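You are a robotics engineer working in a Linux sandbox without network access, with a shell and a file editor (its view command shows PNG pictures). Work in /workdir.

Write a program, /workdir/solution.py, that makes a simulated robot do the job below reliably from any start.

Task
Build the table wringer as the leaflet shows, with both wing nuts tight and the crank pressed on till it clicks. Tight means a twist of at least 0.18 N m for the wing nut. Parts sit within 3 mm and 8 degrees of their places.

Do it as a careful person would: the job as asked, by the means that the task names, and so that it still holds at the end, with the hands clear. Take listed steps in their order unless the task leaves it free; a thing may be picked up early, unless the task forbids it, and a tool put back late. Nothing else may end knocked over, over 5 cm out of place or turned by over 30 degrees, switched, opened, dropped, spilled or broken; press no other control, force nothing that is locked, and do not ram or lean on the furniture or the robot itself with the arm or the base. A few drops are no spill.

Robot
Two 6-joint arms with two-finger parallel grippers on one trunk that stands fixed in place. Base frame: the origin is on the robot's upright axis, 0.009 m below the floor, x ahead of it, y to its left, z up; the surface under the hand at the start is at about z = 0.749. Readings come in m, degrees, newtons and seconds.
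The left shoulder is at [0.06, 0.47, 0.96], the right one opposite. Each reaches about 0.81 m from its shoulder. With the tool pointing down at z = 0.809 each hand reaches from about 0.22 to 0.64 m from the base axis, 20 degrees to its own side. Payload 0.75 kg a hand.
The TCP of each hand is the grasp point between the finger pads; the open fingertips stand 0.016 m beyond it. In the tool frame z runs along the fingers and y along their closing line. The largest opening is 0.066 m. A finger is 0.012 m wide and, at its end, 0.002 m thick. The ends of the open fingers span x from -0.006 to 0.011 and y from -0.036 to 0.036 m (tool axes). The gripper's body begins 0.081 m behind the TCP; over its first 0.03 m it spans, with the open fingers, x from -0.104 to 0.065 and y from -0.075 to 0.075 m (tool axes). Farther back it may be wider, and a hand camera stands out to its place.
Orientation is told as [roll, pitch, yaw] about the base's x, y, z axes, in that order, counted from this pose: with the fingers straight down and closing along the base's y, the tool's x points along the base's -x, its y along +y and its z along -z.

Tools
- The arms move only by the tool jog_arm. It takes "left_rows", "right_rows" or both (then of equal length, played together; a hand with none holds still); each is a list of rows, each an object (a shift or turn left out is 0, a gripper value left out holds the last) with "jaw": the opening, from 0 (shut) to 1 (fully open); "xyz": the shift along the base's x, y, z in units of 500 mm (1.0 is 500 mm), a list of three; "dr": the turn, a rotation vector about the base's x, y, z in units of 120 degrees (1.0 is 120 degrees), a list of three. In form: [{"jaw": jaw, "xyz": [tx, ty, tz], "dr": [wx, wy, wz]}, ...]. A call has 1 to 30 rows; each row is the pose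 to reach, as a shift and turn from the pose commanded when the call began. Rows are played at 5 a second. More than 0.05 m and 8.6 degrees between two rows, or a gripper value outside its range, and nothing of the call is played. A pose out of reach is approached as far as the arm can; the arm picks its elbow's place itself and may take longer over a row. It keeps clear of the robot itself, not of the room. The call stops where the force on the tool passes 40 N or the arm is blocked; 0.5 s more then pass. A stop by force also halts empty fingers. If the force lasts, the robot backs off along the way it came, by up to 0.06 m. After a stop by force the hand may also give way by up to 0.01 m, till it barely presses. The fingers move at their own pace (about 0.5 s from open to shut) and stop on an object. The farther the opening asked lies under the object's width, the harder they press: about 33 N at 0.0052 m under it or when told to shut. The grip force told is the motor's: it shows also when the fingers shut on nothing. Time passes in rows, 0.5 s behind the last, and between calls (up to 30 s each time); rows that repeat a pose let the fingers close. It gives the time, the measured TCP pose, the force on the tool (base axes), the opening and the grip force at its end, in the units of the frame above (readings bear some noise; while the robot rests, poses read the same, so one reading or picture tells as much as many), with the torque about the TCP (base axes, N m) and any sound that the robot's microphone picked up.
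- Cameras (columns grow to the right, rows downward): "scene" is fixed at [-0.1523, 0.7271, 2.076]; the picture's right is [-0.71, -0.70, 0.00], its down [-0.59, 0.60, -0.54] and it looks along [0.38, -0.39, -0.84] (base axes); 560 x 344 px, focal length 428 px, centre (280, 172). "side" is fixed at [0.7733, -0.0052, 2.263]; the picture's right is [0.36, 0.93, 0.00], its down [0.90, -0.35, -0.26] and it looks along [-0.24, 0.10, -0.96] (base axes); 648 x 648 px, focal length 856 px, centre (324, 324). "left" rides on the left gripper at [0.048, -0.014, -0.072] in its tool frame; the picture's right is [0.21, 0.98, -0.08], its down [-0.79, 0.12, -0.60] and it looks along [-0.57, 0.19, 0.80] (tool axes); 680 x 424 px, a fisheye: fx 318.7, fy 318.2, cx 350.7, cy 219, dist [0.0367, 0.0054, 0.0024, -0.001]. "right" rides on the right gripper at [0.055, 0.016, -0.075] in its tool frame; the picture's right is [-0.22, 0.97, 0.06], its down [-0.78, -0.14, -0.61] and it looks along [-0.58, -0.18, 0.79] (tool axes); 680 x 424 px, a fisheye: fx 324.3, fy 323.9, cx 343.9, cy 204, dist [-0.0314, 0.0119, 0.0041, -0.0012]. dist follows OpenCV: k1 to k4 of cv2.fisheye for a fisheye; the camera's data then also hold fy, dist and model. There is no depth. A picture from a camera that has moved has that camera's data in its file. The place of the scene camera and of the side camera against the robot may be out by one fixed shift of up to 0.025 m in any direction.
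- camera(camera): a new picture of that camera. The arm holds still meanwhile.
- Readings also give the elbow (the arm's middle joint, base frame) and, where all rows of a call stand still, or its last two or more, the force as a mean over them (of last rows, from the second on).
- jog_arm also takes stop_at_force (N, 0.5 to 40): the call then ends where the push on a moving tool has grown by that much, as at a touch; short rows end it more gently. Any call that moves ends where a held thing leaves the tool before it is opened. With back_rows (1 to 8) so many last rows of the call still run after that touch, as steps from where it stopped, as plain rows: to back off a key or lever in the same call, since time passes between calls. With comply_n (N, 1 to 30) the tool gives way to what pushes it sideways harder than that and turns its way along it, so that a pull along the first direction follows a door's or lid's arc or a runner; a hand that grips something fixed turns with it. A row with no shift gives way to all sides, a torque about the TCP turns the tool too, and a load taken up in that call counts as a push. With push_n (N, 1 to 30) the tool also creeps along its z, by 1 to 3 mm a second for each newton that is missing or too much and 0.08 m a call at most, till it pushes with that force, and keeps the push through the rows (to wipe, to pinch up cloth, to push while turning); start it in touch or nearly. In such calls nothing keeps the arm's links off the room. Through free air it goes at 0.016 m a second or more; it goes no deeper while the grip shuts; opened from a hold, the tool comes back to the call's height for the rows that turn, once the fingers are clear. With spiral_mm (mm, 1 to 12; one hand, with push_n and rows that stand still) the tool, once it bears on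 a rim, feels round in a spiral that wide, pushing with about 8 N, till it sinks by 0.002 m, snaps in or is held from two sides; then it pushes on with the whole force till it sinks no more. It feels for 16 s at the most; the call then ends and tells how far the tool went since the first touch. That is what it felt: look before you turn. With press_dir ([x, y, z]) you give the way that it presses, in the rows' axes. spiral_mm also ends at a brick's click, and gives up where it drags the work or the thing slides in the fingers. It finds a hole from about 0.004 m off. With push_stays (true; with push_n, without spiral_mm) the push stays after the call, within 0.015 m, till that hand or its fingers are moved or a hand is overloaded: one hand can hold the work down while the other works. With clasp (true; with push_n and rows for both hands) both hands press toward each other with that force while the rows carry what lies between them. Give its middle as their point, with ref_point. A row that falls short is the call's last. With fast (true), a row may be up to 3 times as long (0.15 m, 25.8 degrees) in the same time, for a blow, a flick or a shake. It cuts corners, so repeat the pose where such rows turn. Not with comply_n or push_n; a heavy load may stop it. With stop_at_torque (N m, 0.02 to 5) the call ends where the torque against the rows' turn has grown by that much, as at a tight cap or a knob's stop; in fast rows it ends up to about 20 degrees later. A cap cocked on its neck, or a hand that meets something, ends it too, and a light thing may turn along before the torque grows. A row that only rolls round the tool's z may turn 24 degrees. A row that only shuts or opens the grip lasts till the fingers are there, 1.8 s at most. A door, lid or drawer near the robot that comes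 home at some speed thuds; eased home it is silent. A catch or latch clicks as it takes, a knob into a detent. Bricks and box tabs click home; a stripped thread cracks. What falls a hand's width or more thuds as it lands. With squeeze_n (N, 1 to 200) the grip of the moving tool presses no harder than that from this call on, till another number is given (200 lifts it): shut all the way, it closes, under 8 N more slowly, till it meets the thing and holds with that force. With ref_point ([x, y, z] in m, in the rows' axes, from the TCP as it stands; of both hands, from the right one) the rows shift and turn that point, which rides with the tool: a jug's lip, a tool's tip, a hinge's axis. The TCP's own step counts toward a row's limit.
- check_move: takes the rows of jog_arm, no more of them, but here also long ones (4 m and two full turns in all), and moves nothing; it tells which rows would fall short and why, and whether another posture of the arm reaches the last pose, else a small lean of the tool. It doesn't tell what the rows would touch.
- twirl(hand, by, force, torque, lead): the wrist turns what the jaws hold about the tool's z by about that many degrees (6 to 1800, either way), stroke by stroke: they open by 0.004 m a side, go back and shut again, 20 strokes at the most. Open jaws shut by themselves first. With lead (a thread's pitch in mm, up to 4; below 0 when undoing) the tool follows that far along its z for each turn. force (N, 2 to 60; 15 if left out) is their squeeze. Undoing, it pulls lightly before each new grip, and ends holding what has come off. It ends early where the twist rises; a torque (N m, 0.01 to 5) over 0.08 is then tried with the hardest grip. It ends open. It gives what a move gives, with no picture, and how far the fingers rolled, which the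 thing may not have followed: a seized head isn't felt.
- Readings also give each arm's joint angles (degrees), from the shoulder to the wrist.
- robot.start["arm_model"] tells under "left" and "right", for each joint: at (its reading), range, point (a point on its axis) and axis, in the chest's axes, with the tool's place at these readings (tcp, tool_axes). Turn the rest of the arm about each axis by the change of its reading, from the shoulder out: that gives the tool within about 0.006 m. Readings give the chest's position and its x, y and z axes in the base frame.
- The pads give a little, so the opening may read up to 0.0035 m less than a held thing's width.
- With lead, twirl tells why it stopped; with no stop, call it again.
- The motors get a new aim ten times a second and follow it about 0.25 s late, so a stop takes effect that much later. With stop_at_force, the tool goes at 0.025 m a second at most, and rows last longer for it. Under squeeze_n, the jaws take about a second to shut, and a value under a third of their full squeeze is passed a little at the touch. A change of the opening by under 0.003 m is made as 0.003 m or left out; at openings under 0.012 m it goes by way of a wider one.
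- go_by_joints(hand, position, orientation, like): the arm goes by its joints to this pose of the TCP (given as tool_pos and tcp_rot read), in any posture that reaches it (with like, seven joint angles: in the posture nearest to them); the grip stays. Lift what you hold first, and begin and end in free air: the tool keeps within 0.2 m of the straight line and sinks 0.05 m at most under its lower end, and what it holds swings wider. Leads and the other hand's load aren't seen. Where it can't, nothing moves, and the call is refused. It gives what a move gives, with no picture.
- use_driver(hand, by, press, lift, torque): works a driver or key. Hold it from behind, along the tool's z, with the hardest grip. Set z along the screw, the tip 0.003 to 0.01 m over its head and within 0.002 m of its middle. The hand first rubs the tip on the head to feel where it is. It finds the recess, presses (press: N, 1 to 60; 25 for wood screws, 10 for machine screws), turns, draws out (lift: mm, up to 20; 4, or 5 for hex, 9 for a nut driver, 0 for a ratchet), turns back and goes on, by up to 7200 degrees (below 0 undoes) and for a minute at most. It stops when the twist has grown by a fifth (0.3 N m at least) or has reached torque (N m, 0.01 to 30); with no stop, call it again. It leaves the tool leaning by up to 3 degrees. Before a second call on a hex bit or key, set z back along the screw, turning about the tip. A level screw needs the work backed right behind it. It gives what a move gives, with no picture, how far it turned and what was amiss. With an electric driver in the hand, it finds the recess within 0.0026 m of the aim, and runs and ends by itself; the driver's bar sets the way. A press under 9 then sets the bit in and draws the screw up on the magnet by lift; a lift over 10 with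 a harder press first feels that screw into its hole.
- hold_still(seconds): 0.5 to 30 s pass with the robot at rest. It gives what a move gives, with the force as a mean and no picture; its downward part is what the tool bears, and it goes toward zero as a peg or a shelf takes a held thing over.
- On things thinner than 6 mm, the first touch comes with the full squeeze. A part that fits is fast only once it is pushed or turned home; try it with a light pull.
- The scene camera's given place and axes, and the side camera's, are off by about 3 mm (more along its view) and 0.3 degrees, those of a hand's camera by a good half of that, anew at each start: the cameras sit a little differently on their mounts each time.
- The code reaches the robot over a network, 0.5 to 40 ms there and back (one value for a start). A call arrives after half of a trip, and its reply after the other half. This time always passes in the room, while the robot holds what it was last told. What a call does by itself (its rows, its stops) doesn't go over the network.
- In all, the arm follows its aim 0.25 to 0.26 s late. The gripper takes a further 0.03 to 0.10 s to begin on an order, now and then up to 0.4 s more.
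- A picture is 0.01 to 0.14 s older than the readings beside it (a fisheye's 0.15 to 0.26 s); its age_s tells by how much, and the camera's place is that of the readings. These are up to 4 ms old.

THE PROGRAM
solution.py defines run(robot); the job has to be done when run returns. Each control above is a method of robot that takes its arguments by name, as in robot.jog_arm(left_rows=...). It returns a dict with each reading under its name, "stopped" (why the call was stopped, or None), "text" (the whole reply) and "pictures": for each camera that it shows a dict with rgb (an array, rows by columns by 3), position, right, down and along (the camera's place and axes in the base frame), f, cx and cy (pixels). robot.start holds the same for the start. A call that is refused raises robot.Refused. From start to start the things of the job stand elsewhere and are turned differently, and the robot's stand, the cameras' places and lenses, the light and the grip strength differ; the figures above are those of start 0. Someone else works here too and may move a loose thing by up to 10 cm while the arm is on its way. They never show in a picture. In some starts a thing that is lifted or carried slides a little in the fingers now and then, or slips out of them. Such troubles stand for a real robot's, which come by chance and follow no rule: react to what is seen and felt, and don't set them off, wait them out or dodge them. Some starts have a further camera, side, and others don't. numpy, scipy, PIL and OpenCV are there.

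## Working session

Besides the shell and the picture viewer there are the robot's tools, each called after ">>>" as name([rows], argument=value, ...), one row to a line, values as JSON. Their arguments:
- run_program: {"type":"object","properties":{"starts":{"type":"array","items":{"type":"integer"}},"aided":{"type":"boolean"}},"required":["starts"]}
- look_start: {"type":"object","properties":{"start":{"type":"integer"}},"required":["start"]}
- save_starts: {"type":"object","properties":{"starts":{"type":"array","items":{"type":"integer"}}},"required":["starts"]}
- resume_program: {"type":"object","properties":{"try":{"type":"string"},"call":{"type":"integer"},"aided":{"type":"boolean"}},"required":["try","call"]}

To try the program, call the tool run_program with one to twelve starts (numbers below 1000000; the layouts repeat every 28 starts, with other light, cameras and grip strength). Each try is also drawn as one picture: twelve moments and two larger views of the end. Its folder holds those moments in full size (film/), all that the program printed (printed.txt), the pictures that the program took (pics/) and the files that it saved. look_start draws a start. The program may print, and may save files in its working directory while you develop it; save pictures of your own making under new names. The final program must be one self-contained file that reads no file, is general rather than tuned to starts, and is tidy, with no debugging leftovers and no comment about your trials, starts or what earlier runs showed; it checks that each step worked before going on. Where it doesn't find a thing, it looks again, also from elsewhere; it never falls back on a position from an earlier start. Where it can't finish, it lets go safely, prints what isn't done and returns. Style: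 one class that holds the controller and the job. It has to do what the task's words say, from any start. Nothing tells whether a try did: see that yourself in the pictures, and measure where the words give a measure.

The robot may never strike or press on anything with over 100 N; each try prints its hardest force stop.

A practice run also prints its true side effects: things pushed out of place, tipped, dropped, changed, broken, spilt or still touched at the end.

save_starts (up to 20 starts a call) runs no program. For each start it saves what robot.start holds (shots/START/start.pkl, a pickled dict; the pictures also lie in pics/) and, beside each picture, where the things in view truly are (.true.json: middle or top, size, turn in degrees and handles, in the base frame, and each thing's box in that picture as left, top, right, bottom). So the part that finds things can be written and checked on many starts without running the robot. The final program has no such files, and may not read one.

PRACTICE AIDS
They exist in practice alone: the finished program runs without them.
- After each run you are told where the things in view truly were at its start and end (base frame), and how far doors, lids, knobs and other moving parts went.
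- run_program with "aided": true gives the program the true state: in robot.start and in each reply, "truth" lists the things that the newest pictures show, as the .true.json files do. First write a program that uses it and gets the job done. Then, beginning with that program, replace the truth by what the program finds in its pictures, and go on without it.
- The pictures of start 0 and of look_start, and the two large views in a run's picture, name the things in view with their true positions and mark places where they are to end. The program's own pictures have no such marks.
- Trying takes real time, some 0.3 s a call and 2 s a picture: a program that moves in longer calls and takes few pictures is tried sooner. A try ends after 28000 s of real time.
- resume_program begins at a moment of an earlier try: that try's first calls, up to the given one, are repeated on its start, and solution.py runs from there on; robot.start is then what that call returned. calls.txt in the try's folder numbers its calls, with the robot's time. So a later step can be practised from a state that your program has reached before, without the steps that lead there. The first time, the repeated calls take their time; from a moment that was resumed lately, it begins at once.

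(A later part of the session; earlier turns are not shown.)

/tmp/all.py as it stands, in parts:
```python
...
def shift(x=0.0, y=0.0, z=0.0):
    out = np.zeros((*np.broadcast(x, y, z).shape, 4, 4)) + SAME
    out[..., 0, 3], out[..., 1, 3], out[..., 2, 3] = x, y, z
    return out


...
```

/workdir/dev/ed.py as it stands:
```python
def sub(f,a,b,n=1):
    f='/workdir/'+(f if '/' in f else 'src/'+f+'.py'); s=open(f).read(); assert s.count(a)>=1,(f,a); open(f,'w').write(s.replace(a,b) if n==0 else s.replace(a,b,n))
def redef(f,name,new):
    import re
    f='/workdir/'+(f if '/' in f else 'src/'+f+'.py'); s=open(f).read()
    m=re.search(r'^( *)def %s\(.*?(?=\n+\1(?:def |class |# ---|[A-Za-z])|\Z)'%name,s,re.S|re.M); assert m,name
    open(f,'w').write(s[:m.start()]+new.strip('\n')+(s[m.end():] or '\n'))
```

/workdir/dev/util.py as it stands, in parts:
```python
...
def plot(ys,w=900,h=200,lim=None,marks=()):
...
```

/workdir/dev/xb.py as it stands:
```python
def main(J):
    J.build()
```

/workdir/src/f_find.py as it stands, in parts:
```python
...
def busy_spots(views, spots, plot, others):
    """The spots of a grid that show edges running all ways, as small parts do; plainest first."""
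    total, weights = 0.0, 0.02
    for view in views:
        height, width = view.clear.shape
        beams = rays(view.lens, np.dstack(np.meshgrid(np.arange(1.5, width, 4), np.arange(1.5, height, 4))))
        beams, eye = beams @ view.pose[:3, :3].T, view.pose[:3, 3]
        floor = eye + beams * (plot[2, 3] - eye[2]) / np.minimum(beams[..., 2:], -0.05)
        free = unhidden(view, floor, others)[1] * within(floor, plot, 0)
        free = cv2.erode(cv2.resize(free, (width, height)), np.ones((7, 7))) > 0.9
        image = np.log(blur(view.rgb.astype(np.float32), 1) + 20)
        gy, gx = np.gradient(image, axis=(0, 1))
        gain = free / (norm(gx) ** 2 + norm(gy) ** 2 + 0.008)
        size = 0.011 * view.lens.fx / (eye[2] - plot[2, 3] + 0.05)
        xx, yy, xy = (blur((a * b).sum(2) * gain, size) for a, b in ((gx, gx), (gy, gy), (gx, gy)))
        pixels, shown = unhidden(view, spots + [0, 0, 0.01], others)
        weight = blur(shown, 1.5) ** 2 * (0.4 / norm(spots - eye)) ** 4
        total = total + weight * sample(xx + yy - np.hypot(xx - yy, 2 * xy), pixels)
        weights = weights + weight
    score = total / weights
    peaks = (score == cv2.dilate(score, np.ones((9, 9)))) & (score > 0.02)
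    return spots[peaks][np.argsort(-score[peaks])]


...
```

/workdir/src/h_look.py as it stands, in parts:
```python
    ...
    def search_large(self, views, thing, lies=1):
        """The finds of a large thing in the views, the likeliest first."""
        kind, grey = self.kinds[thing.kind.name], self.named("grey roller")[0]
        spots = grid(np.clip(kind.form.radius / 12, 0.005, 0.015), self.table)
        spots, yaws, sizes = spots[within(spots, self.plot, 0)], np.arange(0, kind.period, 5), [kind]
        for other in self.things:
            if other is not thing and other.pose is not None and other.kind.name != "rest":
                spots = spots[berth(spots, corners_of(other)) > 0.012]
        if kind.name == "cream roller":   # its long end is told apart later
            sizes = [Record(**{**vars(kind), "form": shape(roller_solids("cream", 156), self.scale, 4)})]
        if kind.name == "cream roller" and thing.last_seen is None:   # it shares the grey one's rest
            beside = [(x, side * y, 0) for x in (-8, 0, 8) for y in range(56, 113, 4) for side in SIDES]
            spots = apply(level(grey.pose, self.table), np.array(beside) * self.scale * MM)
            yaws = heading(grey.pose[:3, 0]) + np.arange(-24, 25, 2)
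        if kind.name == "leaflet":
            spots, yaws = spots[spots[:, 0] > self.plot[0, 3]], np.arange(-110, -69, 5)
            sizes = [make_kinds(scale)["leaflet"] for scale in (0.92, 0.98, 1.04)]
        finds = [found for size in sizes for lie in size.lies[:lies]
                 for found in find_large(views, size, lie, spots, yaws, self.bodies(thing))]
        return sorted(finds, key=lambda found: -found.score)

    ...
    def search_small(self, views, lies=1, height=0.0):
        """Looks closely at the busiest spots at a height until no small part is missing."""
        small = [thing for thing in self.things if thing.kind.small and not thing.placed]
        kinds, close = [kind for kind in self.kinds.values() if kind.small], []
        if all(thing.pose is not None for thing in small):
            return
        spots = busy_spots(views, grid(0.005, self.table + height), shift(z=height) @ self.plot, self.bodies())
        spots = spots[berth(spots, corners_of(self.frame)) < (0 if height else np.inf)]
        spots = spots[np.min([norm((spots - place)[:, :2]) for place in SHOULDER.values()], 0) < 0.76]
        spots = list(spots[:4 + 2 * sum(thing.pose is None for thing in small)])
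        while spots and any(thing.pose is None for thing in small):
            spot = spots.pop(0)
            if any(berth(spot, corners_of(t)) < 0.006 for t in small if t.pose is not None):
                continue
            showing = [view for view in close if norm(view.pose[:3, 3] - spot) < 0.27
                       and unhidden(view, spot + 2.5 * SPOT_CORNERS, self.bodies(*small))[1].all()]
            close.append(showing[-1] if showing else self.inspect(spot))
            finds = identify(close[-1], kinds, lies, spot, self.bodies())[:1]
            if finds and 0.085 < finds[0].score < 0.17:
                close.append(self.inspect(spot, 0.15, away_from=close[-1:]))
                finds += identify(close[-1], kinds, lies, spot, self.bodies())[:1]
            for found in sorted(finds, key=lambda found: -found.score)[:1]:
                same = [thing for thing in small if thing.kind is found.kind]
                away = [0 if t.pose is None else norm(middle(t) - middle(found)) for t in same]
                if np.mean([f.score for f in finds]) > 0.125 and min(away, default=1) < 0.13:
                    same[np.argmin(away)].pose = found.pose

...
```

```bash
cd /workdir/dev; python - <<'E'
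from ed import *
sub('f_find','''    total, weights = 0.0, 0.02
    for view in views:
        height, width''','''    total, weights, plane = 0.0, 0.02, spots[0, 0, 2]
    for view in views:
        height, width''')
sub('f_find','floor = eye + beams * (plot[2, 3] - eye[2])','floor = eye + beams * (plane - eye[2])')
sub('f_find','(eye[2] - plot[2, 3] + 0.05)','(eye[2] - plane + 0.05)')
sub('h_look','shift(z=height) @ self.plot','self.plot')
E
grep -n "plot\[2\|plot" ../src/*.py | grep -v "^../src/f_find" | cut -c1-170; ./mk dev/harness.py dev/xb.py
```

```text
../src/f_plan.py:219:def bar_slide(arms, bar, ground, plot):
../src/f_plan.py:226:    stops = paths[(headroom(ground, points)[..., 1] > -0.005).all(1) & within(points, plot, 0).all((1, 2)), -1]
../src/f_plan.py:238:def free_stops(kind, ground, plot, lies=1, count=1000):
../src/f_plan.py:254:        free = (headroom(ground, spread) > -2 * MM).sum(1) * within(spread, plot, 0.04 * kind.small).all(1)
../src/f_tow.py:34:def plan_tow(arm, frame, kinds, scale, fixed, loose, plot, rollers):
../src/f_tow.py:65:                + np.where(within(points, plot, 0.01).all((1, 2)), 0, np.inf))
../src/h_look.py:135:        spots, yaws, sizes = spots[within(spots, self.plot, 0)], np.arange(0, kind.period, 5), [kind]
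../src/h_look.py:146:            spots, yaws = spots[spots[:, 0] > self.plot[0, 3]], np.arange(-110, -69, 5)
../src/h_look.py:162:        spots = busy_spots(views, grid(0.005, self.table + height), self.plot, self.bodies())
../src/h_look.py:207:        self.plot = find_table(views, self.frame.pose[:3, 3], self.table)
../src/h_look.py:209:            arm.tint = tint_within([view for view in views if view.hand == arm.name], self.plot)
../src/h_look.py:225:        for drum in find_clutter(views, grid(0.01, self.table), self.plot, self.bodies()):
../src/i_plan.py:41:                return bar_slide(arms, thing, ground, self.plot)
../src/i_plan.py:52:        return free_stops(thing.kind, ahead, self.plot, lies)
../src/i_plan.py:59:                        self.ground(self.frame), self.plot, np.array([middle(t) for t in rollers]))
```

```bash
cd /workdir; sed -n 236,275p src/f_plan.py; grep -n "def adjust" -A48 src/*.py | cut -d- -f3- | cut -c1-140
```

```text
def free_stops(kind, ground, plot, lies=1, count=1000):
    """Poses on the bare table in which a thing may be put down, most of them between the arms.

    Each settles into one of them: a nut rights itself, and a roller is slid on along its axis.
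    """
    dice, roller = np.random.default_rng(0), "roller" in kind.name
    x, y, yaw, luck = dice.uniform([0.2, -0.5, 0, 0], [0.75, 1, 360, 1], (40 * count, 4)).T
    nearer, farther = (np.hypot(x - 0.06, np.abs(y) + side * 0.47) for side in (-1, 1))
    keep = (nearer < 0.66) & ((farther < 0.7) | (luck < (0.12 if kind.small or roller else 1)))
    order = np.argsort(roller * np.where(luck < 0.015, 0, nearer + farther)[keep], kind="stable")
    places = (shift(x[keep], y[keep], ground.table) @ rz(yaw[keep]))[order]
    lies = [shift(z=kind.form.high[2])] if roller else kind.lies[:lies + (kind.name in ("crank", "wing nut"))]
    points = np.vstack([apply(lie, sketch(kind.form)) for lie in lies]) * [1, 1, 0]

    def costs_at(places):
        spread = apply_each(places, np.vstack([points, points[:24] * [1, 0.2, 0]]))
        free = (headroom(ground, spread) > -2 * MM).sum(1) * within(spread, plot, 0.04 * kind.small).all(1)
        return np.where(free >= 4 + kind.small, (6 - free) * 0.7, np.inf)

    places = places[np.isfinite(costs_at(places))][:count * (1 + roller) // len(kind.twins) // len(lies)]
    landings = [(lie, 0, i) for i, lie in enumerate(lies)]
    if kind.name == "wing nut":
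        landings += [(shift(z=abs(lean) / 8 * MM) @ ry(lean), (lean / 12) ** 2, 1) for lean in (10, -10, 18, -18)]
    if roller:
        landings += [(shift(x) @ lies[0], 8 + costs_at(places @ shift(x)), 0) for x in (0.14, -0.14)]
    return Record(poses=np.vstack([places @ lie for lie, _, _ in landings]),
                  costs=np.hstack([costs_at(places) + cost for _, cost, _ in landings]),
                  settles=np.hstack([np.arange(len(places)) + i * len(places) for _, _, i in landings]))


def raised(arm, joints, height):
    """The posture with the tool that much higher, drawn in as far as the arm's reach demands."""
    if not height:
        return joints
    pose = shift(z=height) @ forward(arm.name, joints)
    wrist = pose[:3, 3] - HAND * pose[:3, 2] - SHOULDER[arm.name]
    most = np.sqrt(max(0.598 ** 2 - wrist[2] ** 2, 0.01))
    pose[:2, 3] -= unit(wrist[:2]) * max(0, norm(wrist[:2]) - most)
src/d_arm.py:102:def adjust(sightings, start):
    """Both arms' biases, the table's height and the kit's scale that best explain the sightings.

    Each sighting is the pose, in a hand's camera, of a thing that stood still at its anchor.
    """
    anchors = list({id(item.anchor): item.anchor for item in sightings}.values())

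    def errors(x):
        places = {id(anchor): shift(a * MM, b * MM, x[22] * MM - anchor[2, 3]) @ anchor @ rz(c)
                  for anchor, (a, b, c) in zip(anchors, x[24:].reshape(-1, 3))}
        out = []
        for item in sightings:
            bias = x[:22].reshape(2, 11)[HANDS.index(item.hand)]
            seen = item.seen.copy()
            seen[:3, 3] *= x[23] / 100
            camera = biased(item.hand, bias, item.joints) @ item.mount
            out.append(item.weights @ gap(inv(camera) @ places[id(item.anchor)] @ inv(seen),
                                          np.eye(4)))
        return np.array(out), places[id(anchors[-1])]

    x = np.concatenate([start, np.zeros(3 * len(anchors))])
    usual = np.concatenate([np.zeros(22), [740, 100], np.zeros(3 * len(anchors))])
    firmness = np.concatenate([BIAS_SPREAD, BIAS_SPREAD, [10, 6], [100] * 3 * len(anchors)]) ** -2.0
    for width in (1000, 30, 12, 6, 4, 4, 4):
        error = errors(x)[0]
        slopes = np.array([(errors(x + 1e-3 * e)[0] - error).ravel() / 1e-3 for e in np.eye(len(x))])
        pull = slopes * np.repeat(1 / (1 + (norm(error) / width) ** 2), 6)
        x = x - np.linalg.solve(pull @ slopes.T + np.diag(firmness),
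                                pull @ error.ravel() + firmness * (x - usual))
    return x[:24], errors(x)[1], norm(errors(x)[0])
```

>>> run_program(starts=[140,148,155,156,150,141,146], aided=true)

```text
start 140: the program ran to its end; ended at 1506 s after 965 calls; force stops 0; side effects: none; picture: runs/067_start140/film.png
truly, at the start (base frame, m): green wringer frame middle [0.581, 0.189, 0.851], turned 168.0 degrees; white drip pan middle [0.541, 0.429, 0.758], turned 36.0 degrees; wooden bearing block middle [0.248, -0.233, 0.759], turned 80.0 degrees; wooden bearing block middle [0.466, -0.202, 0.759], turned 179.0 degrees; brass pressure block middle [0.308, -0.094, 0.772], turned -63.0 degrees; brass pressure block middle [0.36, -0.154, 0.772], turned 34.0 degrees; red rubber buffer middle [0.314, 0.35, 0.758], turned 101.0 degrees; red rubber buffer middle [0.427, -0.075, 0.758], turned 125.0 degrees; cream drive roller middle [0.346, 0.115, 0.775], turned -11.0 degrees; grey top roller middle [0.275, 0.13, 0.775], turned 178.0 degrees; green top bar middle [0.425, 0.601, 0.756], turned 13.0 degrees; wing nut middle [0.33, -0.216, 0.756], turned -71.0 degrees; wing nut middle [0.413, 0.302, 0.756], turned 124.0 degrees; green wringer crank middle [0.591, -0.187, 0.762], turned -12.0 degrees; wooden roller rest middle [0.312, 0.128, 0.763], turned -92.0 degrees
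truly, at the end (base frame, m): green wringer frame middle [0.446, 0.405, 0.851], turned 138.0 degrees; white drip pan middle [0.448, 0.405, 0.766], turned 138.0 degrees; wooden bearing block middle [0.345, 0.495, 0.818], turned 138.0 degrees; wooden bearing block middle [0.546, 0.316, 0.818], turned -42.0 degrees; brass pressure block middle [0.545, 0.315, 0.894], turned 138.0 degrees; brass pressure block middle [0.345, 0.494, 0.894], turned -42.0 degrees; red rubber buffer middle [0.345, 0.495, 0.917], turned -166.0 degrees; red rubber buffer middle [0.546, 0.316, 0.917], turned 8.0 degrees; cream drive roller middle [0.437, 0.414, 0.83], turned -132.0 degrees; grey top roller middle [0.445, 0.405, 0.869], turned 48.0 degrees; green top bar middle [0.445, 0.405, 0.935], turned 138.0 degrees; wing nut middle [0.532, 0.299, 0.952], turned -58.0 degrees; wing nut middle [0.331, 0.478, 0.952], turned -47.0 degrees; green wringer crank middle [0.293, 0.537, 0.803], turned -132.0 degrees

start 148: the program ran to its end; ended at 1937 s after 1193 calls; force stops 2, the hardest at 63 N; side effects: none; picture: runs/067_start148/film.png
truly, at the start (base frame, m): green wringer frame middle [0.529, 0.019, 0.831], turned -109.0 degrees; white drip pan middle [0.601, 0.274, 0.743], turned -171.0 degrees; wooden bearing block middle [0.442, -0.245, 0.744], turned 176.0 degrees; wooden bearing block middle [0.518, -0.2, 0.744], turned -168.0 degrees; brass pressure block middle [0.621, -0.364, 0.756], turned -176.0 degrees; brass pressure block middle [0.594, -0.183, 0.756], turned -150.0 degrees; red rubber buffer middle [0.548, -0.52, 0.743], turned 0.0 degrees; red rubber buffer middle [0.401, 0.162, 0.743], turned -94.0 degrees; cream drive roller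 middle [0.311, -0.1, 0.758], turned 3.0 degrees; grey top roller middle [0.38, -0.108, 0.758], turned 3.0 degrees; green top bar middle [0.604, 0.515, 0.741], turned -2.0 degrees; wing nut middle [0.663, -0.211, 0.741], turned 108.0 degrees; wing nut middle [0.416, 0.282, 0.741], turned -139.0 degrees; green wringer crank middle [0.457, -0.374, 0.746], turned 18.0 degrees; wooden roller rest middle [0.346, -0.099, 0.747], turned -87.0 degrees
truly, at the end (base frame, m): green wringer frame middle [0.464, 0.337, 0.831], turned -98.0 degrees; white drip pan middle [0.464, 0.336, 0.75], turned 82.0 degrees; wooden bearing block middle [0.447, 0.212, 0.8], turned -98.0 degrees; wooden bearing block middle [0.481, 0.463, 0.8], turned -98.0 degrees; brass pressure block middle [0.446, 0.212, 0.871], turned -98.0 degrees; brass pressure block middle [0.481, 0.463, 0.871], turned -98.0 degrees; red rubber buffer middle [0.445, 0.213, 0.893], turned 172.0 degrees; red rubber buffer middle [0.48, 0.463, 0.893], turned 127.0 degrees; cream drive roller middle [0.462, 0.327, 0.811], turned -8.0 degrees; grey top roller middle [0.465, 0.338, 0.848], turned -8.0 degrees; green top bar middle [0.465, 0.338, 0.91], turned -98.0 degrees; wing nut middle [0.467, 0.209, 0.926], turned -96.0 degrees; wing nut middle [0.501, 0.459, 0.926], turned 131.0 degrees; green wringer crank middle [0.447, 0.149, 0.786], turned -8.0 degrees

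start 155: the program ran to its end; ended at 1469 s after 926 calls; force stops 0; side effects: none; picture: runs/067_start155/film.png
truly, at the start (base frame, m): green wringer frame middle [0.571, 0.009, 0.829], turned 97.0 degrees; white drip pan middle [0.519, 0.283, 0.741], turned 8.0 degrees; wooden bearing block middle [0.553, -0.341, 0.742], turned -78.0 degrees; wooden bearing block middle [0.361, 0.181, 0.742], turned 5.0 degrees; brass pressure block middle [0.661, -0.198, 0.754], turned 13.0 degrees; brass pressure block middle [0.397, -0.45, 0.754], turned 40.0 degrees; red rubber buffer middle [0.523, -0.455, 0.742], turned -174.0 degrees; red rubber buffer middle [0.357, -0.391, 0.742], turned 94.0 degrees; cream drive roller middle [0.438, -0.096, 0.757], turned 3.0 degrees; grey top roller middle [0.37, -0.088, 0.757], turned -177.0 degrees; green top bar middle [0.517, 0.49, 0.739], turned 150.0 degrees; wing nut middle [0.464, -0.331, 0.74], turned 178.0 degrees; wing nut middle [0.346, 0.319, 0.74], turned 45.0 degrees; green wringer crank middle [0.628, -0.305, 0.745], turned -6.0 degrees; wooden roller rest middle [0.405, -0.087, 0.746], turned -87.0 degrees
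truly, at the end (base frame, m): green wringer frame middle [0.426, 0.372, 0.829], turned 54.0 degrees; white drip pan middle [0.428, 0.373, 0.749], turned 54.0 degrees; wooden bearing block middle [0.353, 0.271, 0.798], turned -126.0 degrees; wooden bearing block middle [0.5, 0.475, 0.798], turned -126.0 degrees; brass pressure block middle [0.501, 0.474, 0.869], turned -126.0 degrees; brass pressure block middle [0.353, 0.271, 0.869], turned 54.0 degrees; red rubber buffer middle [0.353, 0.271, 0.89], turned 54.0 degrees; red rubber buffer middle [0.502, 0.474, 0.89], turned 144.0 degrees; cream drive roller middle [0.433, 0.381, 0.809], turned 144.0 degrees; grey top roller middle [0.426, 0.374, 0.846], turned 144.0 degrees; green top bar middle [0.428, 0.373, 0.907], turned 54.0 degrees; wing nut middle [0.337, 0.282, 0.923], turned -80.0 degrees; wing nut middle [0.483, 0.486, 0.923], turned 33.0 degrees; green wringer crank middle [0.537, 0.524, 0.783], turned -38.0 degrees

start 156: the program ran to its end; ended at 789 s after 490 calls; force stops 0; side effects: none; picture: runs/067_start156/film.png
truly, at the start (base frame, m): green wringer frame middle [0.579, -0.034, 0.855], turned -99.0 degrees; white drip pan middle [0.471, 0.206, 0.756], turned 9.0 degrees; wooden bearing block middle [0.323, -0.422, 0.757], turned 145.0 degrees; wooden bearing block middle [0.255, -0.254, 0.757], turned -84.0 degrees; brass pressure block middle [0.449, -0.014, 0.771], turned -107.0 degrees; brass pressure block middle [0.299, -0.343, 0.771], turned -110.0 degrees; red rubber buffer middle [0.331, -0.287, 0.757], turned -130.0 degrees; red rubber buffer middle [0.494, -0.253, 0.757], turned 18.0 degrees; cream drive roller middle [0.371, -0.045, 0.774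], turned -16.0 degrees; grey top roller middle [0.301, -0.011, 0.774], turned 164.0 degrees; green top bar middle [0.56, 0.37, 0.754], turned -11.0 degrees; wing nut middle [0.602, 0.445, 0.754], turned -100.0 degrees; wing nut middle [0.34, 0.321, 0.754], turned -65.0 degrees; green wringer crank middle [0.449, -0.362, 0.76], turned -2.0 degrees; wooden roller rest middle [0.339, -0.022, 0.762], turned -106.0 degrees
truly, at the end (base frame, m): green wringer frame middle [0.466, 0.325, 0.855], turned -92.0 degrees; white drip pan middle [0.468, 0.323, 0.765], turned -92.0 degrees; wooden bearing block middle [0.472, 0.467, 0.82], turned -92.0 degrees; wooden bearing block middle [0.461, 0.183, 0.82], turned -92.0 degrees; brass pressure block middle [0.567, 0.602, 0.771], turned -145.0 degrees; brass pressure block middle [0.299, -0.343, 0.771], turned -110.0 degrees; red rubber buffer middle [0.331, -0.287, 0.757], turned -130.0 degrees; red rubber buffer middle [0.494, -0.253, 0.757], turned 18.0 degrees; cream drive roller middle [0.364, -0.041, 0.774], turned -13.0 degrees; grey top roller middle [0.293, -0.012, 0.774], turned 167.0 degrees; green top bar middle [0.594, 0.347, 0.754], turned -94.0 degrees; wing nut middle [0.342, 0.337, 0.758], turned 42.0 degrees; wing nut middle [0.395, 0.615, 0.754], turned 134.0 degrees; green wringer crank middle [0.449, -0.362, 0.76], turned -2.0 degrees

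start 150: the program ran to its end; ended at 1795 s after 1117 calls; force stops 0; side effects: none; picture: runs/067_start150/film.png
truly, at the start (base frame, m): green wringer frame middle [0.577, -0.001, 0.845], turned 36.0 degrees; white drip pan middle [0.521, 0.204, 0.75], turned -179.0 degrees; wooden bearing block middle [0.346, -0.427, 0.751], turned -63.0 degrees; wooden bearing block middle [0.396, 0.27, 0.751], turned 146.0 degrees; brass pressure block middle [0.31, -0.304, 0.764], turned 104.0 degrees; brass pressure block middle [0.244, -0.319, 0.764], turned -160.0 degrees; red rubber buffer middle [0.417, -0.296, 0.75], turned 87.0 degrees; red rubber buffer middle [0.435, -0.225, 0.75], turned -26.0 degrees; cream drive roller middle [0.35, -0.08, 0.767], turned -16.0 degrees; grey top roller middle [0.284, -0.048, 0.767], turned -16.0 degrees; green top bar middle [0.512, 0.348, 0.748], turned -16.0 degrees; wing nut middle [0.328, 0.239, 0.748], turned 172.0 degrees; wing nut middle [0.593, -0.385, 0.748], turned 84.0 degrees; green wringer crank middle [0.472, -0.362, 0.754], turned -21.0 degrees; wooden roller rest middle [0.32, -0.059, 0.755], turned -106.0 degrees
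truly, at the end (base frame, m): green wringer frame middle [0.414, 0.401, 0.845], turned -78.0 degrees; white drip pan middle [0.415, 0.4, 0.758], turned 103.0 degrees; wooden bearing block middle [0.444, 0.267, 0.811], turned -78.0 degrees; wooden bearing block middle [0.385, 0.533, 0.811], turned 102.0 degrees; brass pressure block middle [0.385, 0.533, 0.888], turned 102.0 degrees; brass pressure block middle [0.443, 0.267, 0.888], turned -78.0 degrees; red rubber buffer middle [0.384, 0.532, 0.911], turned 40.0 degrees; red rubber buffer middle [0.442, 0.267, 0.911], turned -33.0 degrees; cream drive roller middle [0.418, 0.389, 0.823], turned 12.0 degrees; grey top roller middle [0.415, 0.402, 0.863], turned -168.0 degrees; green top bar middle [0.413, 0.402, 0.929], turned -78.0 degrees; wing nut middle [0.465, 0.273, 0.947], turned 54.0 degrees; wing nut middle [0.407, 0.538, 0.947], turned 90.0 degrees; green wringer crank middle [0.463, 0.203, 0.796], turned 12.0 degrees

start 141: the program ran to its end; ended at 1835 s after 1159 calls; force stops 0; side effects: none; picture: runs/067_start141/film.png
truly, at the start (base frame, m): green wringer frame middle [0.621, 0.173, 0.849], turned 155.0 degrees; white drip pan middle [0.482, 0.387, 0.753], turned -11.0 degrees; wooden bearing block middle [0.334, -0.34, 0.754], turned -3.0 degrees; wooden bearing block middle [0.676, 0.407, 0.754], turned 45.0 degrees; brass pressure block middle [0.549, -0.062, 0.767], turned 63.0 degrees; brass pressure block middle [0.357, -0.109, 0.767], turned 26.0 degrees; red rubber buffer middle [0.482, -0.33, 0.754], turned 1.0 degrees; red rubber buffer middle [0.335, -0.292, 0.754], turned 37.0 degrees; cream drive roller middle [0.4, 0.098, 0.767], turned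 -30.0 degrees; grey top roller middle [0.326, 0.129, 0.77], turned 174.0 degrees; green top bar middle [0.645, 0.535, 0.751], turned 3.0 degrees; wing nut middle [0.507, 0.633, 0.751], turned -102.0 degrees; wing nut middle [0.512, -0.136, 0.751], turned 160.0 degrees; green wringer crank middle [0.49, -0.215, 0.757], turned -12.0 degrees; wooden roller rest middle [0.364, 0.124, 0.758], turned -96.0 degrees
truly, at the end (base frame, m): green wringer frame middle [0.414, 0.485, 0.849], turned 77.0 degrees; white drip pan middle [0.415, 0.486, 0.761], turned 77.0 degrees; wooden bearing block middle [0.383, 0.35, 0.816], turned 77.0 degrees; wooden bearing block middle [0.446, 0.62, 0.815], turned 77.0 degrees; brass pressure block middle [0.445, 0.619, 0.894], turned -103.0 degrees; brass pressure block middle [0.382, 0.35, 0.894], turned 77.0 degrees; red rubber buffer middle [0.382, 0.35, 0.917], turned -17.0 degrees; red rubber buffer middle [0.445, 0.619, 0.917], turned -135.0 degrees; cream drive roller middle [0.417, 0.496, 0.828], turned 167.0 degrees; grey top roller middle [0.413, 0.485, 0.868], turned -13.0 degrees; green top bar middle [0.416, 0.486, 0.936], turned 77.0 degrees; wing nut middle [0.361, 0.355, 0.954], turned -89.0 degrees; wing nut middle [0.425, 0.625, 0.954], turned -120.0 degrees; green wringer crank middle [0.46, 0.686, 0.799], turned 167.0 degrees

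start 146: the program ran to its end; ended at 2094 s after 1382 calls; force stops 0; side effects: none; picture: runs/067_start146/film.png
truly, at the start (base frame, m): green wringer frame middle [0.471, 0.085, 0.854], turned -102.0 degrees; white drip pan middle [0.445, 0.329, 0.756], turned -1.0 degrees; wooden bearing block middle [0.549, -0.183, 0.757], turned -94.0 degrees; wooden bearing block middle [0.411, -0.159, 0.757], turned -117.0 degrees; brass pressure block middle [0.31, -0.291, 0.771], turned -155.0 degrees; brass pressure block middle [0.627, 0.029, 0.771], turned -151.0 degrees; red rubber buffer middle [0.403, -0.331, 0.757], turned 166.0 degrees; red rubber buffer middle [0.264, -0.184, 0.757], turned 101.0 degrees; cream drive roller middle [0.331, 0.034, 0.774], turned 178.0 degrees; grey top roller middle [0.257, 0.05, 0.774], turned -2.0 degrees; green top bar middle [0.385, 0.549, 0.754], turned 17.0 degrees; wing nut middle [0.593, 0.422, 0.754], turned -98.0 degrees; wing nut middle [0.345, 0.245, 0.754], turned -76.0 degrees; green wringer crank middle [0.505, -0.299, 0.76], turned 22.0 degrees; wooden roller rest middle [0.293, 0.048, 0.761], turned -92.0 degrees; wringer leaflet middle [0.717, -0.247, 0.886], turned -91.0 degrees
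truly, at the end (base frame, m): green wringer frame middle [0.461, 0.352, 0.854], turned -100.0 degrees; white drip pan middle [0.463, 0.352, 0.765], turned 80.0 degrees; wooden bearing block middle [0.484, 0.49, 0.819], turned 80.0 degrees; wooden bearing block middle [0.436, 0.213, 0.819], turned 80.0 degrees; brass pressure block middle [0.437, 0.213, 0.899], turned 80.0 degrees; brass pressure block middle [0.484, 0.49, 0.899], turned 80.0 degrees; red rubber buffer middle [0.483, 0.49, 0.922], turned 140.0 degrees; red rubber buffer middle [0.436, 0.214, 0.922], turned 33.0 degrees; cream drive roller middle [0.458, 0.341, 0.832], turned 170.0 degrees; grey top roller middle [0.462, 0.353, 0.873], turned 170.0 degrees; green top bar middle [0.46, 0.354, 0.941], turned -100.0 degrees; wing nut middle [0.459, 0.21, 0.959], turned -45.0 degrees; wing nut middle [0.507, 0.487, 0.959], turned -9.0 degrees; green wringer crank middle [0.425, 0.146, 0.803], turned 168.0 degrees
```

```bash
cd /workdir/dev; ./sb 067 | cut -c1-150 | uniq -f2 -c | head -90; python fin.py 067; for s in 140 148 155 156 150 141 146; do grep -a "built\|Stopped" ../runs/067_start$s/out.txt; done
```

```text
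      1 == 067_start140
      1 ; 457 <bar1>; 494 it does not go in [fit_part>advance>insert](+1); 577 <wing1>; 595 STOP the held thing left the t; 595 it has slipped out of the fing
      1 == 067_start141
      1 ; 546 <bar1>; 590 it does not go in [fit_part>advance>insert](+1); 801 <wing-1>; 803 it has moved [fit_part>advance>grasp]; 823 its thread does not ca
      1 == 067_start146
      1 ; 247 <bear1>; 266 it has moved [fit_part>advance>grasp]; 579 <bar1>; 610 it does not go in [fit_part>advance>insert](+9); 1220 <cran1>; 1314 snap; 13
      1 == 067_start148
      1 ; 224 <pan1>; 255 it does not sit right [persist>fit_part]; 324 <bear-1>; 341 it has moved [fit_part>advance>grasp](+4); 433 it is not held as it shou
      1 == 067_start150
      1 ; 336 <bear1>; 340 it has just moved [fit_part>advance>grasp]; 344 it is not where it was [advance>grasp>see_lying]; 482 <grey1>; 484 it has moved [fi
      1 == 067_start155
      1 ; 60 <plac>; 146 it is not where it was [advance>grasp>see_lying]; 442 <bras-1>; 452 STOP the held thing left the t; 452 it has slipped out of the fin
      1 == 067_start156
      1 ; 57 <plac>; 168 it has just moved [clear_away>advance>grasp]; 172 it is not where it was [advance>grasp>see_lying]; 210 no grip is within reach [clea
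067_start140 pan 2.3 bea 1.1 bea 1.0 cre 1.1 gre 1.5 bra 2.3[ 0.1  0.7 -2.2] bra 2.7[ 0.8  1.4 -2.2] buf 1.0 buf 1.0 bar 1.0 win 1.0 win 1.0 cra 0.2
067_start141 pan 1.5 bea 1.0 bea 0.5 cre 1.1 gre 1.2 bra 1.8 bra 1.6 buf 1.2 buf 0.8 bar 2.3 win 1.0 win 0.3 cra 1.5
067_start146 pan 2.4[-0.3  2.   1.4] bea 1.5 bea 1.2 cre 1.6 gre 1.4 bra 1.6 bra 1.7 buf 1.3 buf 2.1 bar 2.2 win 0.4 win 0.8 cra 1.2
067_start148 pan 1.4 bea 0.6 bea 0.5 cre 1.4 gre 1.4 bra 2.0 bra 1.7 buf 2.6[-1.3 -2.2  0.1] buf 1.1 bar 1.6 win 0.3 win 0.9 cra 1.5
067_start150 pan 1.7 bea 1.5 bea 0.9 cre 1.4 gre 1.4 bra 2.2 bra 1.8 buf 2.0 buf 1.7 bar 1.4 win 0.5 win 1.3 cra 0.1
067_start155 pan 2.5[ 2.  -1.   1.1] bea 1.4 bea 0.8 cre 0.6 gre 2.0 bra 2.1 bra 1.5 buf 2.7[ 1.7 -2.  -0.2] buf 0.8 bar 2.3 win 0.6 win 0.5 cra 0.1
067_start156 pan 3.1[1.9 2.1 1.2] bea 0.8 bea 0.8 cre 372.3[357.1 -87.8 -58.7] gre 392.0[ 343.4 -159.8 -100.8] bra 451.7[-422.7   90.2 -131.3] bra 211.3[-138.7   90.2 -131.3] buf 468.5[ 434.5   50.3 -168. ] buf 739.5[ 718.4   50.3 -168. ] bar 229.6[ -26.9  127.1 -189.4] win 292.4[-149.2 -147.  -204.1] win 274.4[-145.1 -104.8 -208.1] cra 474.2[474.2   0.    0. ]
The wringer is built.
The wringer is built.
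The wringer is built.
Stopped at cream roller: no grip is within reach. Not done: cream roller, grey roller, brass block, brass block, buffer, buffer, bar, wing nut, wing nut, crank, centring the rollers
The wringer is built.
The wringer is built.
The wringer is built.
```

```bash
cd /workdir/dev; ./sb 067 | cut -c1-1500; ./lo 067_start156 0 500 'sight|lying|load|panpath|pull |frame frame|lineup|lower|grasp|down' | cut -c1-170 | uniq -f2 | head -90
```

```text
== 067_start140
; 457 <bar1>; 494 it does not go in [fit_part>advance>insert](+1); 577 <wing1>; 595 STOP the held thing left the t; 595 it has slipped out of the fingers [line>follow>follow]; 824 <cran1>; 911 snap; 915 <cent>; The wringer is built.; 965 <end>
== 067_start141
; 546 <bar1>; 590 it does not go in [fit_part>advance>insert](+1); 801 <wing-1>; 803 it has moved [fit_part>advance>grasp]; 823 its thread does not catch [fit_part>advance>start_nut](+1); 972 <cran1>; 1054 snap; 1058 <cent>; The wringer is built.; 1159 <end>
== 067_start146
; 247 <bear1>; 266 it has moved [fit_part>advance>grasp]; 579 <bar1>; 610 it does not go in [fit_part>advance>insert](+9); 1220 <cran1>; 1314 snap; 1318 <cent>; The wringer is built.; 1382 <end>
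== 067_start148
; 224 <pan1>; 255 it does not sit right [persist>fit_part]; 324 <bear-1>; 341 it has moved [fit_part>advance>grasp](+4); 433 it is not held as it should be [fit_part>advance>check_load]; 469 it has moved [fit_part>advance>grasp]; 505 it is not where it was [advance>grasp>see_lying]; 654 <bras-1>; 657 it is not where it was [advance>grasp>see_lying]; 798 <wing1>; 833 it is not held as it should be [fit_part>advance>check_load]; 982 <wing-1>; 990 STOP the force on the tool pas; 991 it is not held as it should be [fit_part>advance>check_load]; 1001 it is not where it was [advance>grasp>see_lying]; 1109 <cran1>; 1171 STOP the force on the tool pas; 1171 snap; 1175 <cent>; The wringer is built.; 1193 <end>
== 067_start150
; 336 <bear1>; 340 it has just moved [fit_part>advance>grasp]; 344 it is not where it was [advance>grasp>see_lying]; 482 <grey1>; 484 it has moved [fit_part>advance>grasp]; 961 <cran1>; 1055 snap; 1059 <cent>; The wringer is built.; 1117 <end>
== 067_start155
; 60 <plac>; 146 it is not where it was [advance>grasp>see_lying]; 442 <bras-1>; 452 STOP the held thing left the t; 452 it has slipped out of the fingers [travel>follow>follow]; 779 <cran1>; 864 snap; 868 <cent>; The wringer is built.; 926 <end>
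== 067_start156
; 57 <plac>; 168 it has just moved [clear_away>advance>grasp]; 172 it is not where it was [advance>grasp>see_lying]; 210 no grip is within reach [clear_away>next_leg>relay](+7); 449 <crea1>; 449 no grip is within reach [fit_part>next_leg>relay](+19); Stopped at cream roller: no grip is within reach; 490 <end>
 0 0 == checkpoint find cpu 0
 57 94 ends -0.39 frame [0 0 0 0 0 0.] 
 57 94 ends -0.65 bar [0 0 0 0 0 0.] 
 57 94 ends -0.47 cream [0 0 0 0 0 0.] 
 57 94 == checkpoint plac cpu 33
 57 94 LEG brass left cost 6.7 at [448.8 -13.8 775.2] tilt 30 [566.5 603.2 751.1]
 71 123 LEG bar left cost 172.2 at [560 368.4 759.2] tilt 20 [678.1 434.5 751.1]
 87 152 LEG pan left cost 9.3 at [473.6 204 761.6] tilt 16 [678.7 297 751.1]
 122 205 pulled frame [-5.8 -31.2 0 0 0 -1.9] 
 122 205 LEG bar left cost 107.6 at [678.1 434.5 758.4] tilt 42 [687 449.9 751.1]
 129 219 lift 5.6/5.0 bar [-10.3 -1.6 24 0.3 1.5 -0.7] 
 130 221 lift 6.2/5.0 bar [-24.7 -1.6 26.1 0.2 1.7 -0.8] 
 131 222 lift 6.8/5.0 bar [-39.2 -0.8 27.8 0.3 1.5 -0.6] 
 132 223 lift 7.4/5.0 bar [-53.6 -0.6 29 0.3 1.4 -0.6] 
 164 260 pulled frame [37.7 -221.6 0 0 0 -7 ] 
 164 260 LEG wing left cost 10.3 at [341.2 321.5 759.4] tilt 30 [353.4 279 753.3]
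 170 273 LEG wing left cost 10.3 at [341.1 318.9 759.4] tilt 29 [353.4 279 753.3]
 178 282 LEG wing left cost 15.2 at [354.8 231.1 759.4] tilt 17 [403.3 608.8 760.4]
 194 310 LEG wing left cost 16.5 at [602.5 445.5 759.4] tilt 2 [353.3 267.9 760.4]
 210 334 SETBACK no grip is within reach [clear_away>next_leg>relay]
 218 351 LEG pan left cost 13.8 at [678.7 297 760.5] tilt 15 [710.7 552.8 751.1]
 262 408 pulled frame [-16.5 -32.6 0 0 0 -5.1] 
 262 408 LEG wing left cost 9.6 at [353.4 279.2 759.4] tilt 43 [340.9 335.6 753.3]
 277 432 SETBACK no grip is within reach [clear_away>next_leg>relay]
 306 474 pulled frame [43.3 -76.1 0 0 0 -9.8] 
 317 492 pulled frame [1.9 -3.8 0 0 0 -0.7] 
 317 492 LEG bar left cost 66.0 at [687 449.9 758.4] tilt 42 [595.7 349.4 751.1]
 324 506 lift 5.7/5.0 bar [-11.9 -1.9 23.7 0.1 1.8 -0.6] 
 325 507 lift 6.2/5.0 bar [-25.2 -3 25.8 0.2 2 -0.3] 
 326 508 lift 6.8/5.0 bar [-37.7 -2.8 26.8 0 1.8 0.4] 
 327 510 lift 7.4/5.0 bar [-49.9 5 32.9 -0.8 1.6 2.8] 
 335 524 == checkpoint meas cpu 102
 347 544 == checkpoint pan1 cpu 105
 347 544 LEG pan left cost 1.9 at [710.7 552.8 760.5] tilt 15 seat
 372 582 seated pan s46 w41 n157 [1.9 -1 0.4 -0.9 -2.2 0 ] 
 372 582 SEAT pan [1 2.1 0.3 2.8 -1.1 0 ] [1.9 2.1 1.3] tilt 0 yaw -92.0 z [0.755, 0.774]
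 374 586 seated pan s44 w32 n193 [1.7 -2.3 0.3 0 0 0 ] 
 374 586 SEAT pan [1.1 1.9 -0.3 1.4 -0.7 -0.2] [1.9 2.1 1.3] tilt 0 yaw -92.0 z [0.755, 0.774]
 374 586 == checkpoint bear1 cpu 109
 374 586 LEG beari right cost 8.6 at [254.5 -251.6 760.6] tilt 30 [474.5 16.9 750.1]
 391 610 LEG beari left cost 1.7 at [474.5 16.9 760.5] tilt 15 seat
 412 641 seated beari s49 w33 n44 [0.2 -0.2 -0.1 -0.2 0 -0.1] 
 412 641 SEAT beari [0.2 0.3 -0.2 0 -0.3 -0.1] [0.8 0.4 -0.2] tilt 0 yaw -92.0 z [0.81, 0.831]
 412 641 == checkpoint bear-1 cpu 114
 412 641 LEG beari right cost 9.4 at [320.1 -418.7 761.1] tilt 30 [474.5 16.9 750.1]
 427 664 LEG beari left cost 1.7 at [474.5 16.9 760.5] tilt 15 seat
 449 696 seated beari s49 w35 n50 [-0.3 0.4 0.3 0.2 -0.1 0.3] 
 449 696 SEAT beari [-0.4 -0.5 0.6 0.1 0.1 0.6] [-0.9 0.6 -0.2] tilt 0 yaw -92.0 z [0.81, 0.831]
 449 696 == checkpoint crea1 cpu 120
 449 696 SETBACK no grip is within reach [fit_part>next_leg>relay]
Stopped at cream roller: no grip is within reach Not done: cream roller, grey roller, brass block, brass block, buffer, buffer, bar, wing nut, wing nut, crank, centring t
 490 789 == checkpoint end cpu 165
```

```bash
cd /workdir; sed -n 46,235p src/f_plan.py
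```

```text
def cells_of(points):
    return np.clip((points[..., :2] - MAP_CORNER) / CELL + 0.5, 0, MAP_SIZE - 1).astype(np.int32)


def relief(bodies, table):
    """Heights of the table, the robot's stand and the bodies, widened by each of the margins."""
    x, y = MAP_CORNER[:, None, None] + CELL * np.mgrid[:MAP_SIZE[0], :MAP_SIZE[1]]
    heights = np.where((x < 0.18) & (np.abs(y) < 0.64), 0.85, table).astype(np.float32)
    heights[np.hypot(x - 0.06, np.abs(y) - 0.47) < 0.085] = 1.0
    for form, pose in bodies:
        cells = cells_of(apply(pose, form.corners))
        area = tuple(slice(a, b + 1) for a, b in zip(cells.min(0), cells.max(0)))
        eye = apply(pose, form.centre) + [0, 0, 60]
        beams = unit(np.dstack([x[area], y[area], 0 * x[area] + table]).reshape(-1, 3) - eye)
        top = eye[2] + cast(form, apply(inv(pose), eye), beams @ pose[:3, :3])[0] * beams[:, 2]
        top = np.where(top > table, np.maximum(top, table + 6 * MM), table)
        heights[area] = np.maximum(heights[area], top.reshape(x[area].shape))
    discs = [np.uint8(np.hypot(*np.mgrid[-13:14, -13:14]) <= m / CELL + 0.5) for m in MARGINS]
    return Record(table=table, tops=np.dstack([cv2.dilate(heights, disc) for disc in discs])
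                  .reshape(-1, len(MARGINS)))


def headroom(ground, points):
    """For each set of points and each margin, the least height above the relief."""
    cells = cells_of(points)
    tops = ground.tops[cells[..., 0] * MAP_SIZE[1] + cells[..., 1]]
    return (points[..., 2:].astype(np.float32) - tops).min(-2)


def clearance(ground, points):
    """For each set of points, by how many of the margins it is clear of the relief."""
    return (headroom(ground, points) > 0.8 * MARGINS).sum(-1)


def finger_points(opening):
    sections = [(16, -2.6, 7.6, 0, 2), (8, -5.4, 9.2, 1, 5.5), (0, -8.2, 10.8, 1.5, 9),
                (-12, -12.5, 13.2, 3, 14), (-30, -19, 17, 4, 22), (-44, -25, 26, 3, 31),
                (-62, -31, 28, 3, 35)]
    return np.array([(x, side * (opening / MM / 2 + y), z) for z, x0, x1, y0, y1 in sections
                     for side in SIDES for x, y in ((x0, y0), (x0, y1), (x1, y0), (x1, y1),
                                                    ((x0 + x1) / 2, y1))]) * MM


def palm_points():
    across = np.interp(np.linspace(-108, 72, 9), [-108, -45, 45, 72], [32, 77, 77, 36])
    points = [(x, y, -60) for x in (32, 51, 70) for y in (-34, -12, 12, 34)]
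    for x, half in zip(np.linspace(-108, 72, 9), across):
        points += [(x, y, -78) for y in np.linspace(-half, half, round(half / 11) + 1)]
        points += [(x, side * half, z) for side in SIDES for z in (-112, -145)]
    return np.array(points) * MM


def prod_poses():
    """Poses in which a corner of the shut fingertips pushes on a shaft's end, clear of the cheek.

    The end lies at the origin and faces along x.
    """
    tools = np.array([rz(way) @ rx(lean) @ rz(roll) @ DOWN for way in range(-10, 191, 10)
                      for lean in (40, 50, 60, 70) for roll in range(-180, 1, 30)])
    tips = apply_each(tools, MM * np.array([(x, y, 16) for x in (-2.6, 7.6) for y in (-1.5, 1.5)]))
    corners = tips[np.arange(len(tips)), tips[..., 0].argmin(1)]
    tools = shift(*-(corners + (tips.mean(1) - corners) * [0, 0.25, 0.25]).T) @ tools
    for points, face, width in ((finger_points(0), -0.005, 0.042), (PALM, 0.012, 0.052)):
        x, y, _ = apply_each(tools, points).T
        tools = tools[((x > face) | (np.abs(y) > width)).all(0)]
    return tools


PALM = palm_points()
PRODS = prod_poses()


def arm_points(tools, joints):
    """Points on the gripper's body and under the forearm."""
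    waist, slope = np.radians(joints[..., 0]), np.radians(joints[..., 1] + joints[..., 2])
    along = np.stack([np.cos(waist) * np.sin(slope), np.sin(waist) * np.sin(slope), np.cos(slope)], -1)
    aside = np.stack([-np.sin(waist), np.cos(waist), 0 * waist], -1)
    axes = np.stack([along, aside, np.cross(aside, along)], -2)
    forearm = np.array([(-back, y, 0.04) for back in np.arange(0, 0.23, 0.028) for y in (-0.03, 0, 0.03)])
    wrist = apply_each(tools, np.array([[0, 0, -HAND]]))
    return np.concatenate([apply_each(tools, PALM), wrist + forearm @ axes], -2)


def effort(arm, tools, opening, ground, rise=0.04, weight=0):
    """How awkward it is for an arm to bring its tool to each pose; infinite where it cannot."""
    joints = solve(arm, tools)
    room = np.minimum(leeway(joints), leeway(solve(arm, shift(z=rise) @ tools)) + 2)
    cost = np.where(room > 0, 4 * np.exp(-np.maximum(room, 0) / 6) + 2 * (1 + tools[..., 2, 2]), np.inf)
    cost += np.maximum([2 * (joints[..., 1] - 64), (np.abs(joints[..., 3]) - 105) / 5,
                        (26 - joints[..., 4]) / 3], 0).sum(0)
    if weight:
        spare = payload(joints) - weight
        cost += np.where(spare > -0.3, 40 * np.exp(-3 * np.maximum(spare, -0.3)), np.inf)
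    can = np.isfinite(cost)
    fingers = headroom(ground, apply_each(tools[can], finger_points(opening))) > -1.5 * MM
    cost[can] += np.array([np.inf, 3, 1, 0.3, 0, 0, 0])[fingers.sum(-1)]
    can = np.isfinite(cost)
    body = clearance(ground, arm_points(tools[can], joints[can]))
    cost[can] += np.array([np.inf, 8, 3, 1.2, 0.4, 0, 0])[body]
    return cost


def grip_efforts(arms, kind, poses, ground, rise=0.04):
    """Efforts by arm, grip, pose and twin for holding a thing at some poses."""
    twins = np.reshape(poses, (-1, 1, 4, 4)) @ kind.twins
    return np.array([[effort(arm, twins @ grip.pose, grip.opening, ground, rise, kind.weight) + grip.cost
                      + slant_cost(kind, twins @ grip.pose) for grip in kind.grips] for arm in arms])


def slant_cost(kind, tools):
    """The fingers close level, unless they hold something round."""
    round_thing = "roller" in kind.name or kind.name == "crank"
    return np.where(round_thing | (np.abs(tools[..., 2, 1]) < 0.25), 0, np.inf)


def relay(arms, thing, stops, final, ground, later, must_stop):
    """The first leg of the easiest way to get a thing into a grip from which it can be seated.

    final holds the effort of seating by arm and grip; on the way the thing may be put down at
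    any of the stops, for another grip or the other arm.
    """
    here = grip_efforts(arms, thing.kind, thing.pose, ground)[:, :, 0] + thing.grudges
    onward = final + (np.inf if must_stop else 0)
    if (here.min(-1) + onward).min() > 9:
        there = grip_efforts(arms, thing.kind, stops.poses, later)
        if "roller" in thing.kind.name:
            sliding = Record(**{**vars(thing.kind), "weight": 0})
            ends = grip_efforts(arms, sliding, stops.poses[:len(stops.poses) // 3], later, 0.02)
            there = np.maximum(there, ends[:, :, stops.settles])
        holding, least = final, there.min(-1)
        for _ in range(4):
            lying_there = (least + holding[..., None]).min((0, 1))[stops.settles]
            through = least + lying_there + stops.costs + 5
            holding = np.minimum(final, through.min(-1, initial=np.inf))
        onward = np.minimum(onward, through.min(-1, initial=np.inf))
    total = here + onward[..., None]
    a, g, t = np.unravel_index(total.argmin(), total.shape)
    if np.isinf(total.min()):
        raise Setback("no grip is within reach")
    leg = Record(arm=arms[a], grip=thing.kind.grips[g], twin=thing.kind.twins[t], choice=(a, g),
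                 stop=None, lifts=True, cost=total.min())
    if must_stop or onward[a, g] < final[a, g]:
        i = through[a, g].argmin()
        twin = thing.kind.twins[there[a, g, i].argmin()]
        leg.stop, leg.settled = stops.poses[i] @ twin, stops.poses[stops.settles[i]]
    return leg


def odd_pinch(arms, thing, ground):
    """The easiest way to pinch a small thing about its middle, whichever way it is turned."""
    points, best = apply(thing.pose, sketch(thing.kind.form)), Record(cost=np.inf)
    boss = {"wing nut": (0, 0, 0.007), "crank": (0, 0, 0.013)}.get(thing.kind.name)
    centre = apply(thing.pose, boss or thing.kind.form.centre)
    points = points[norm(points - centre) < 0.036]
    dice = np.random.default_rng(thing.failures)   # after a failure, it tries another way
    for yaw in range(0, 360, 10):
        extent = apply(rz(-yaw), points - centre)[:, 1]
        opening = min(np.ptp(extent) + 0.009, OPEN)
        tools = (shift(*centre) @ rz(yaw) @ shift(y=(extent.min() + extent.max()) / 2)
                 @ ry(np.arange(-55, 56, 5)) @ DOWN @ inv(TIP))
        for arm in arms:
            costs = effort(arm, tools, opening, ground, 0.02) + 30 * opening
            costs += dice.uniform(0, min(thing.failures // 2, 3), len(tools))
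            if costs.min() < best.cost:
                grip = Record(pose=inv(thing.pose) @ tools[costs.argmin()], width=None, opening=opening)
                best = Record(arm=arm, grip=grip, twin=SAME, stop=None, lifts=True, cost=costs.min())
    if np.isinf(best.cost):
        raise Setback("no hand can get at it")
    return best


def bar_slide(arms, bar, ground, plot):
    """A way to slide the bar by a corner of its head to where it can be lifted by its middle."""
    scale, centre, legs = bar.kind.form.high[0] / 155, middle(bar), []
    steps = [np.append(rz(way)[:3, 0] * length, [0, 0, turn]) for way in range(0, 360, 30)
             for length in (0.05, 0.1, 0.15) for turn in (0, 0.5, -0.5)]
    paths = np.array([[moved(bar.pose, t * step) for t in (0.2, 0.4, 0.6, 0.8, 1)] for step in steps])
    points = apply_each(paths, sketch(bar.kind.form) * [1, 1, 0])
    stops = paths[(headroom(ground, points)[..., 1] > -0.005).all(1) & within(points, plot, 0).all((1, 2)), -1]
    onward = np.minimum(grip_efforts(arms, bar.kind, stops, ground).min((0, 1, 3)), 100 * stops[:, 0, 3])
    lugs = [grip for x in SIDES for y in SIDES for grip in pinches((x * CHEEK, y * 26, 7.5), rz(90), 40)]
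    for arm, grip in ((arm, grip) for grip in sized(lugs, scale / MM) for arm in arms):
        costs = effort(arm, np.vstack([[bar.pose], stops]) @ grip.pose, grip.opening, ground, 0.01)
        legs += [Record(arm=arm, grip=grip, twin=SAME, stop=stop, lifts=False, cost=cost)
                 for stop, cost in zip(stops, costs[0] + costs[1:] + onward) if np.isfinite(cost)]
    if not legs:
        raise Setback("no hand can get at it")
    return min(legs, key=lambda leg: leg.cost + 5 * norm(leg.stop[:3, 3] - centre))
```

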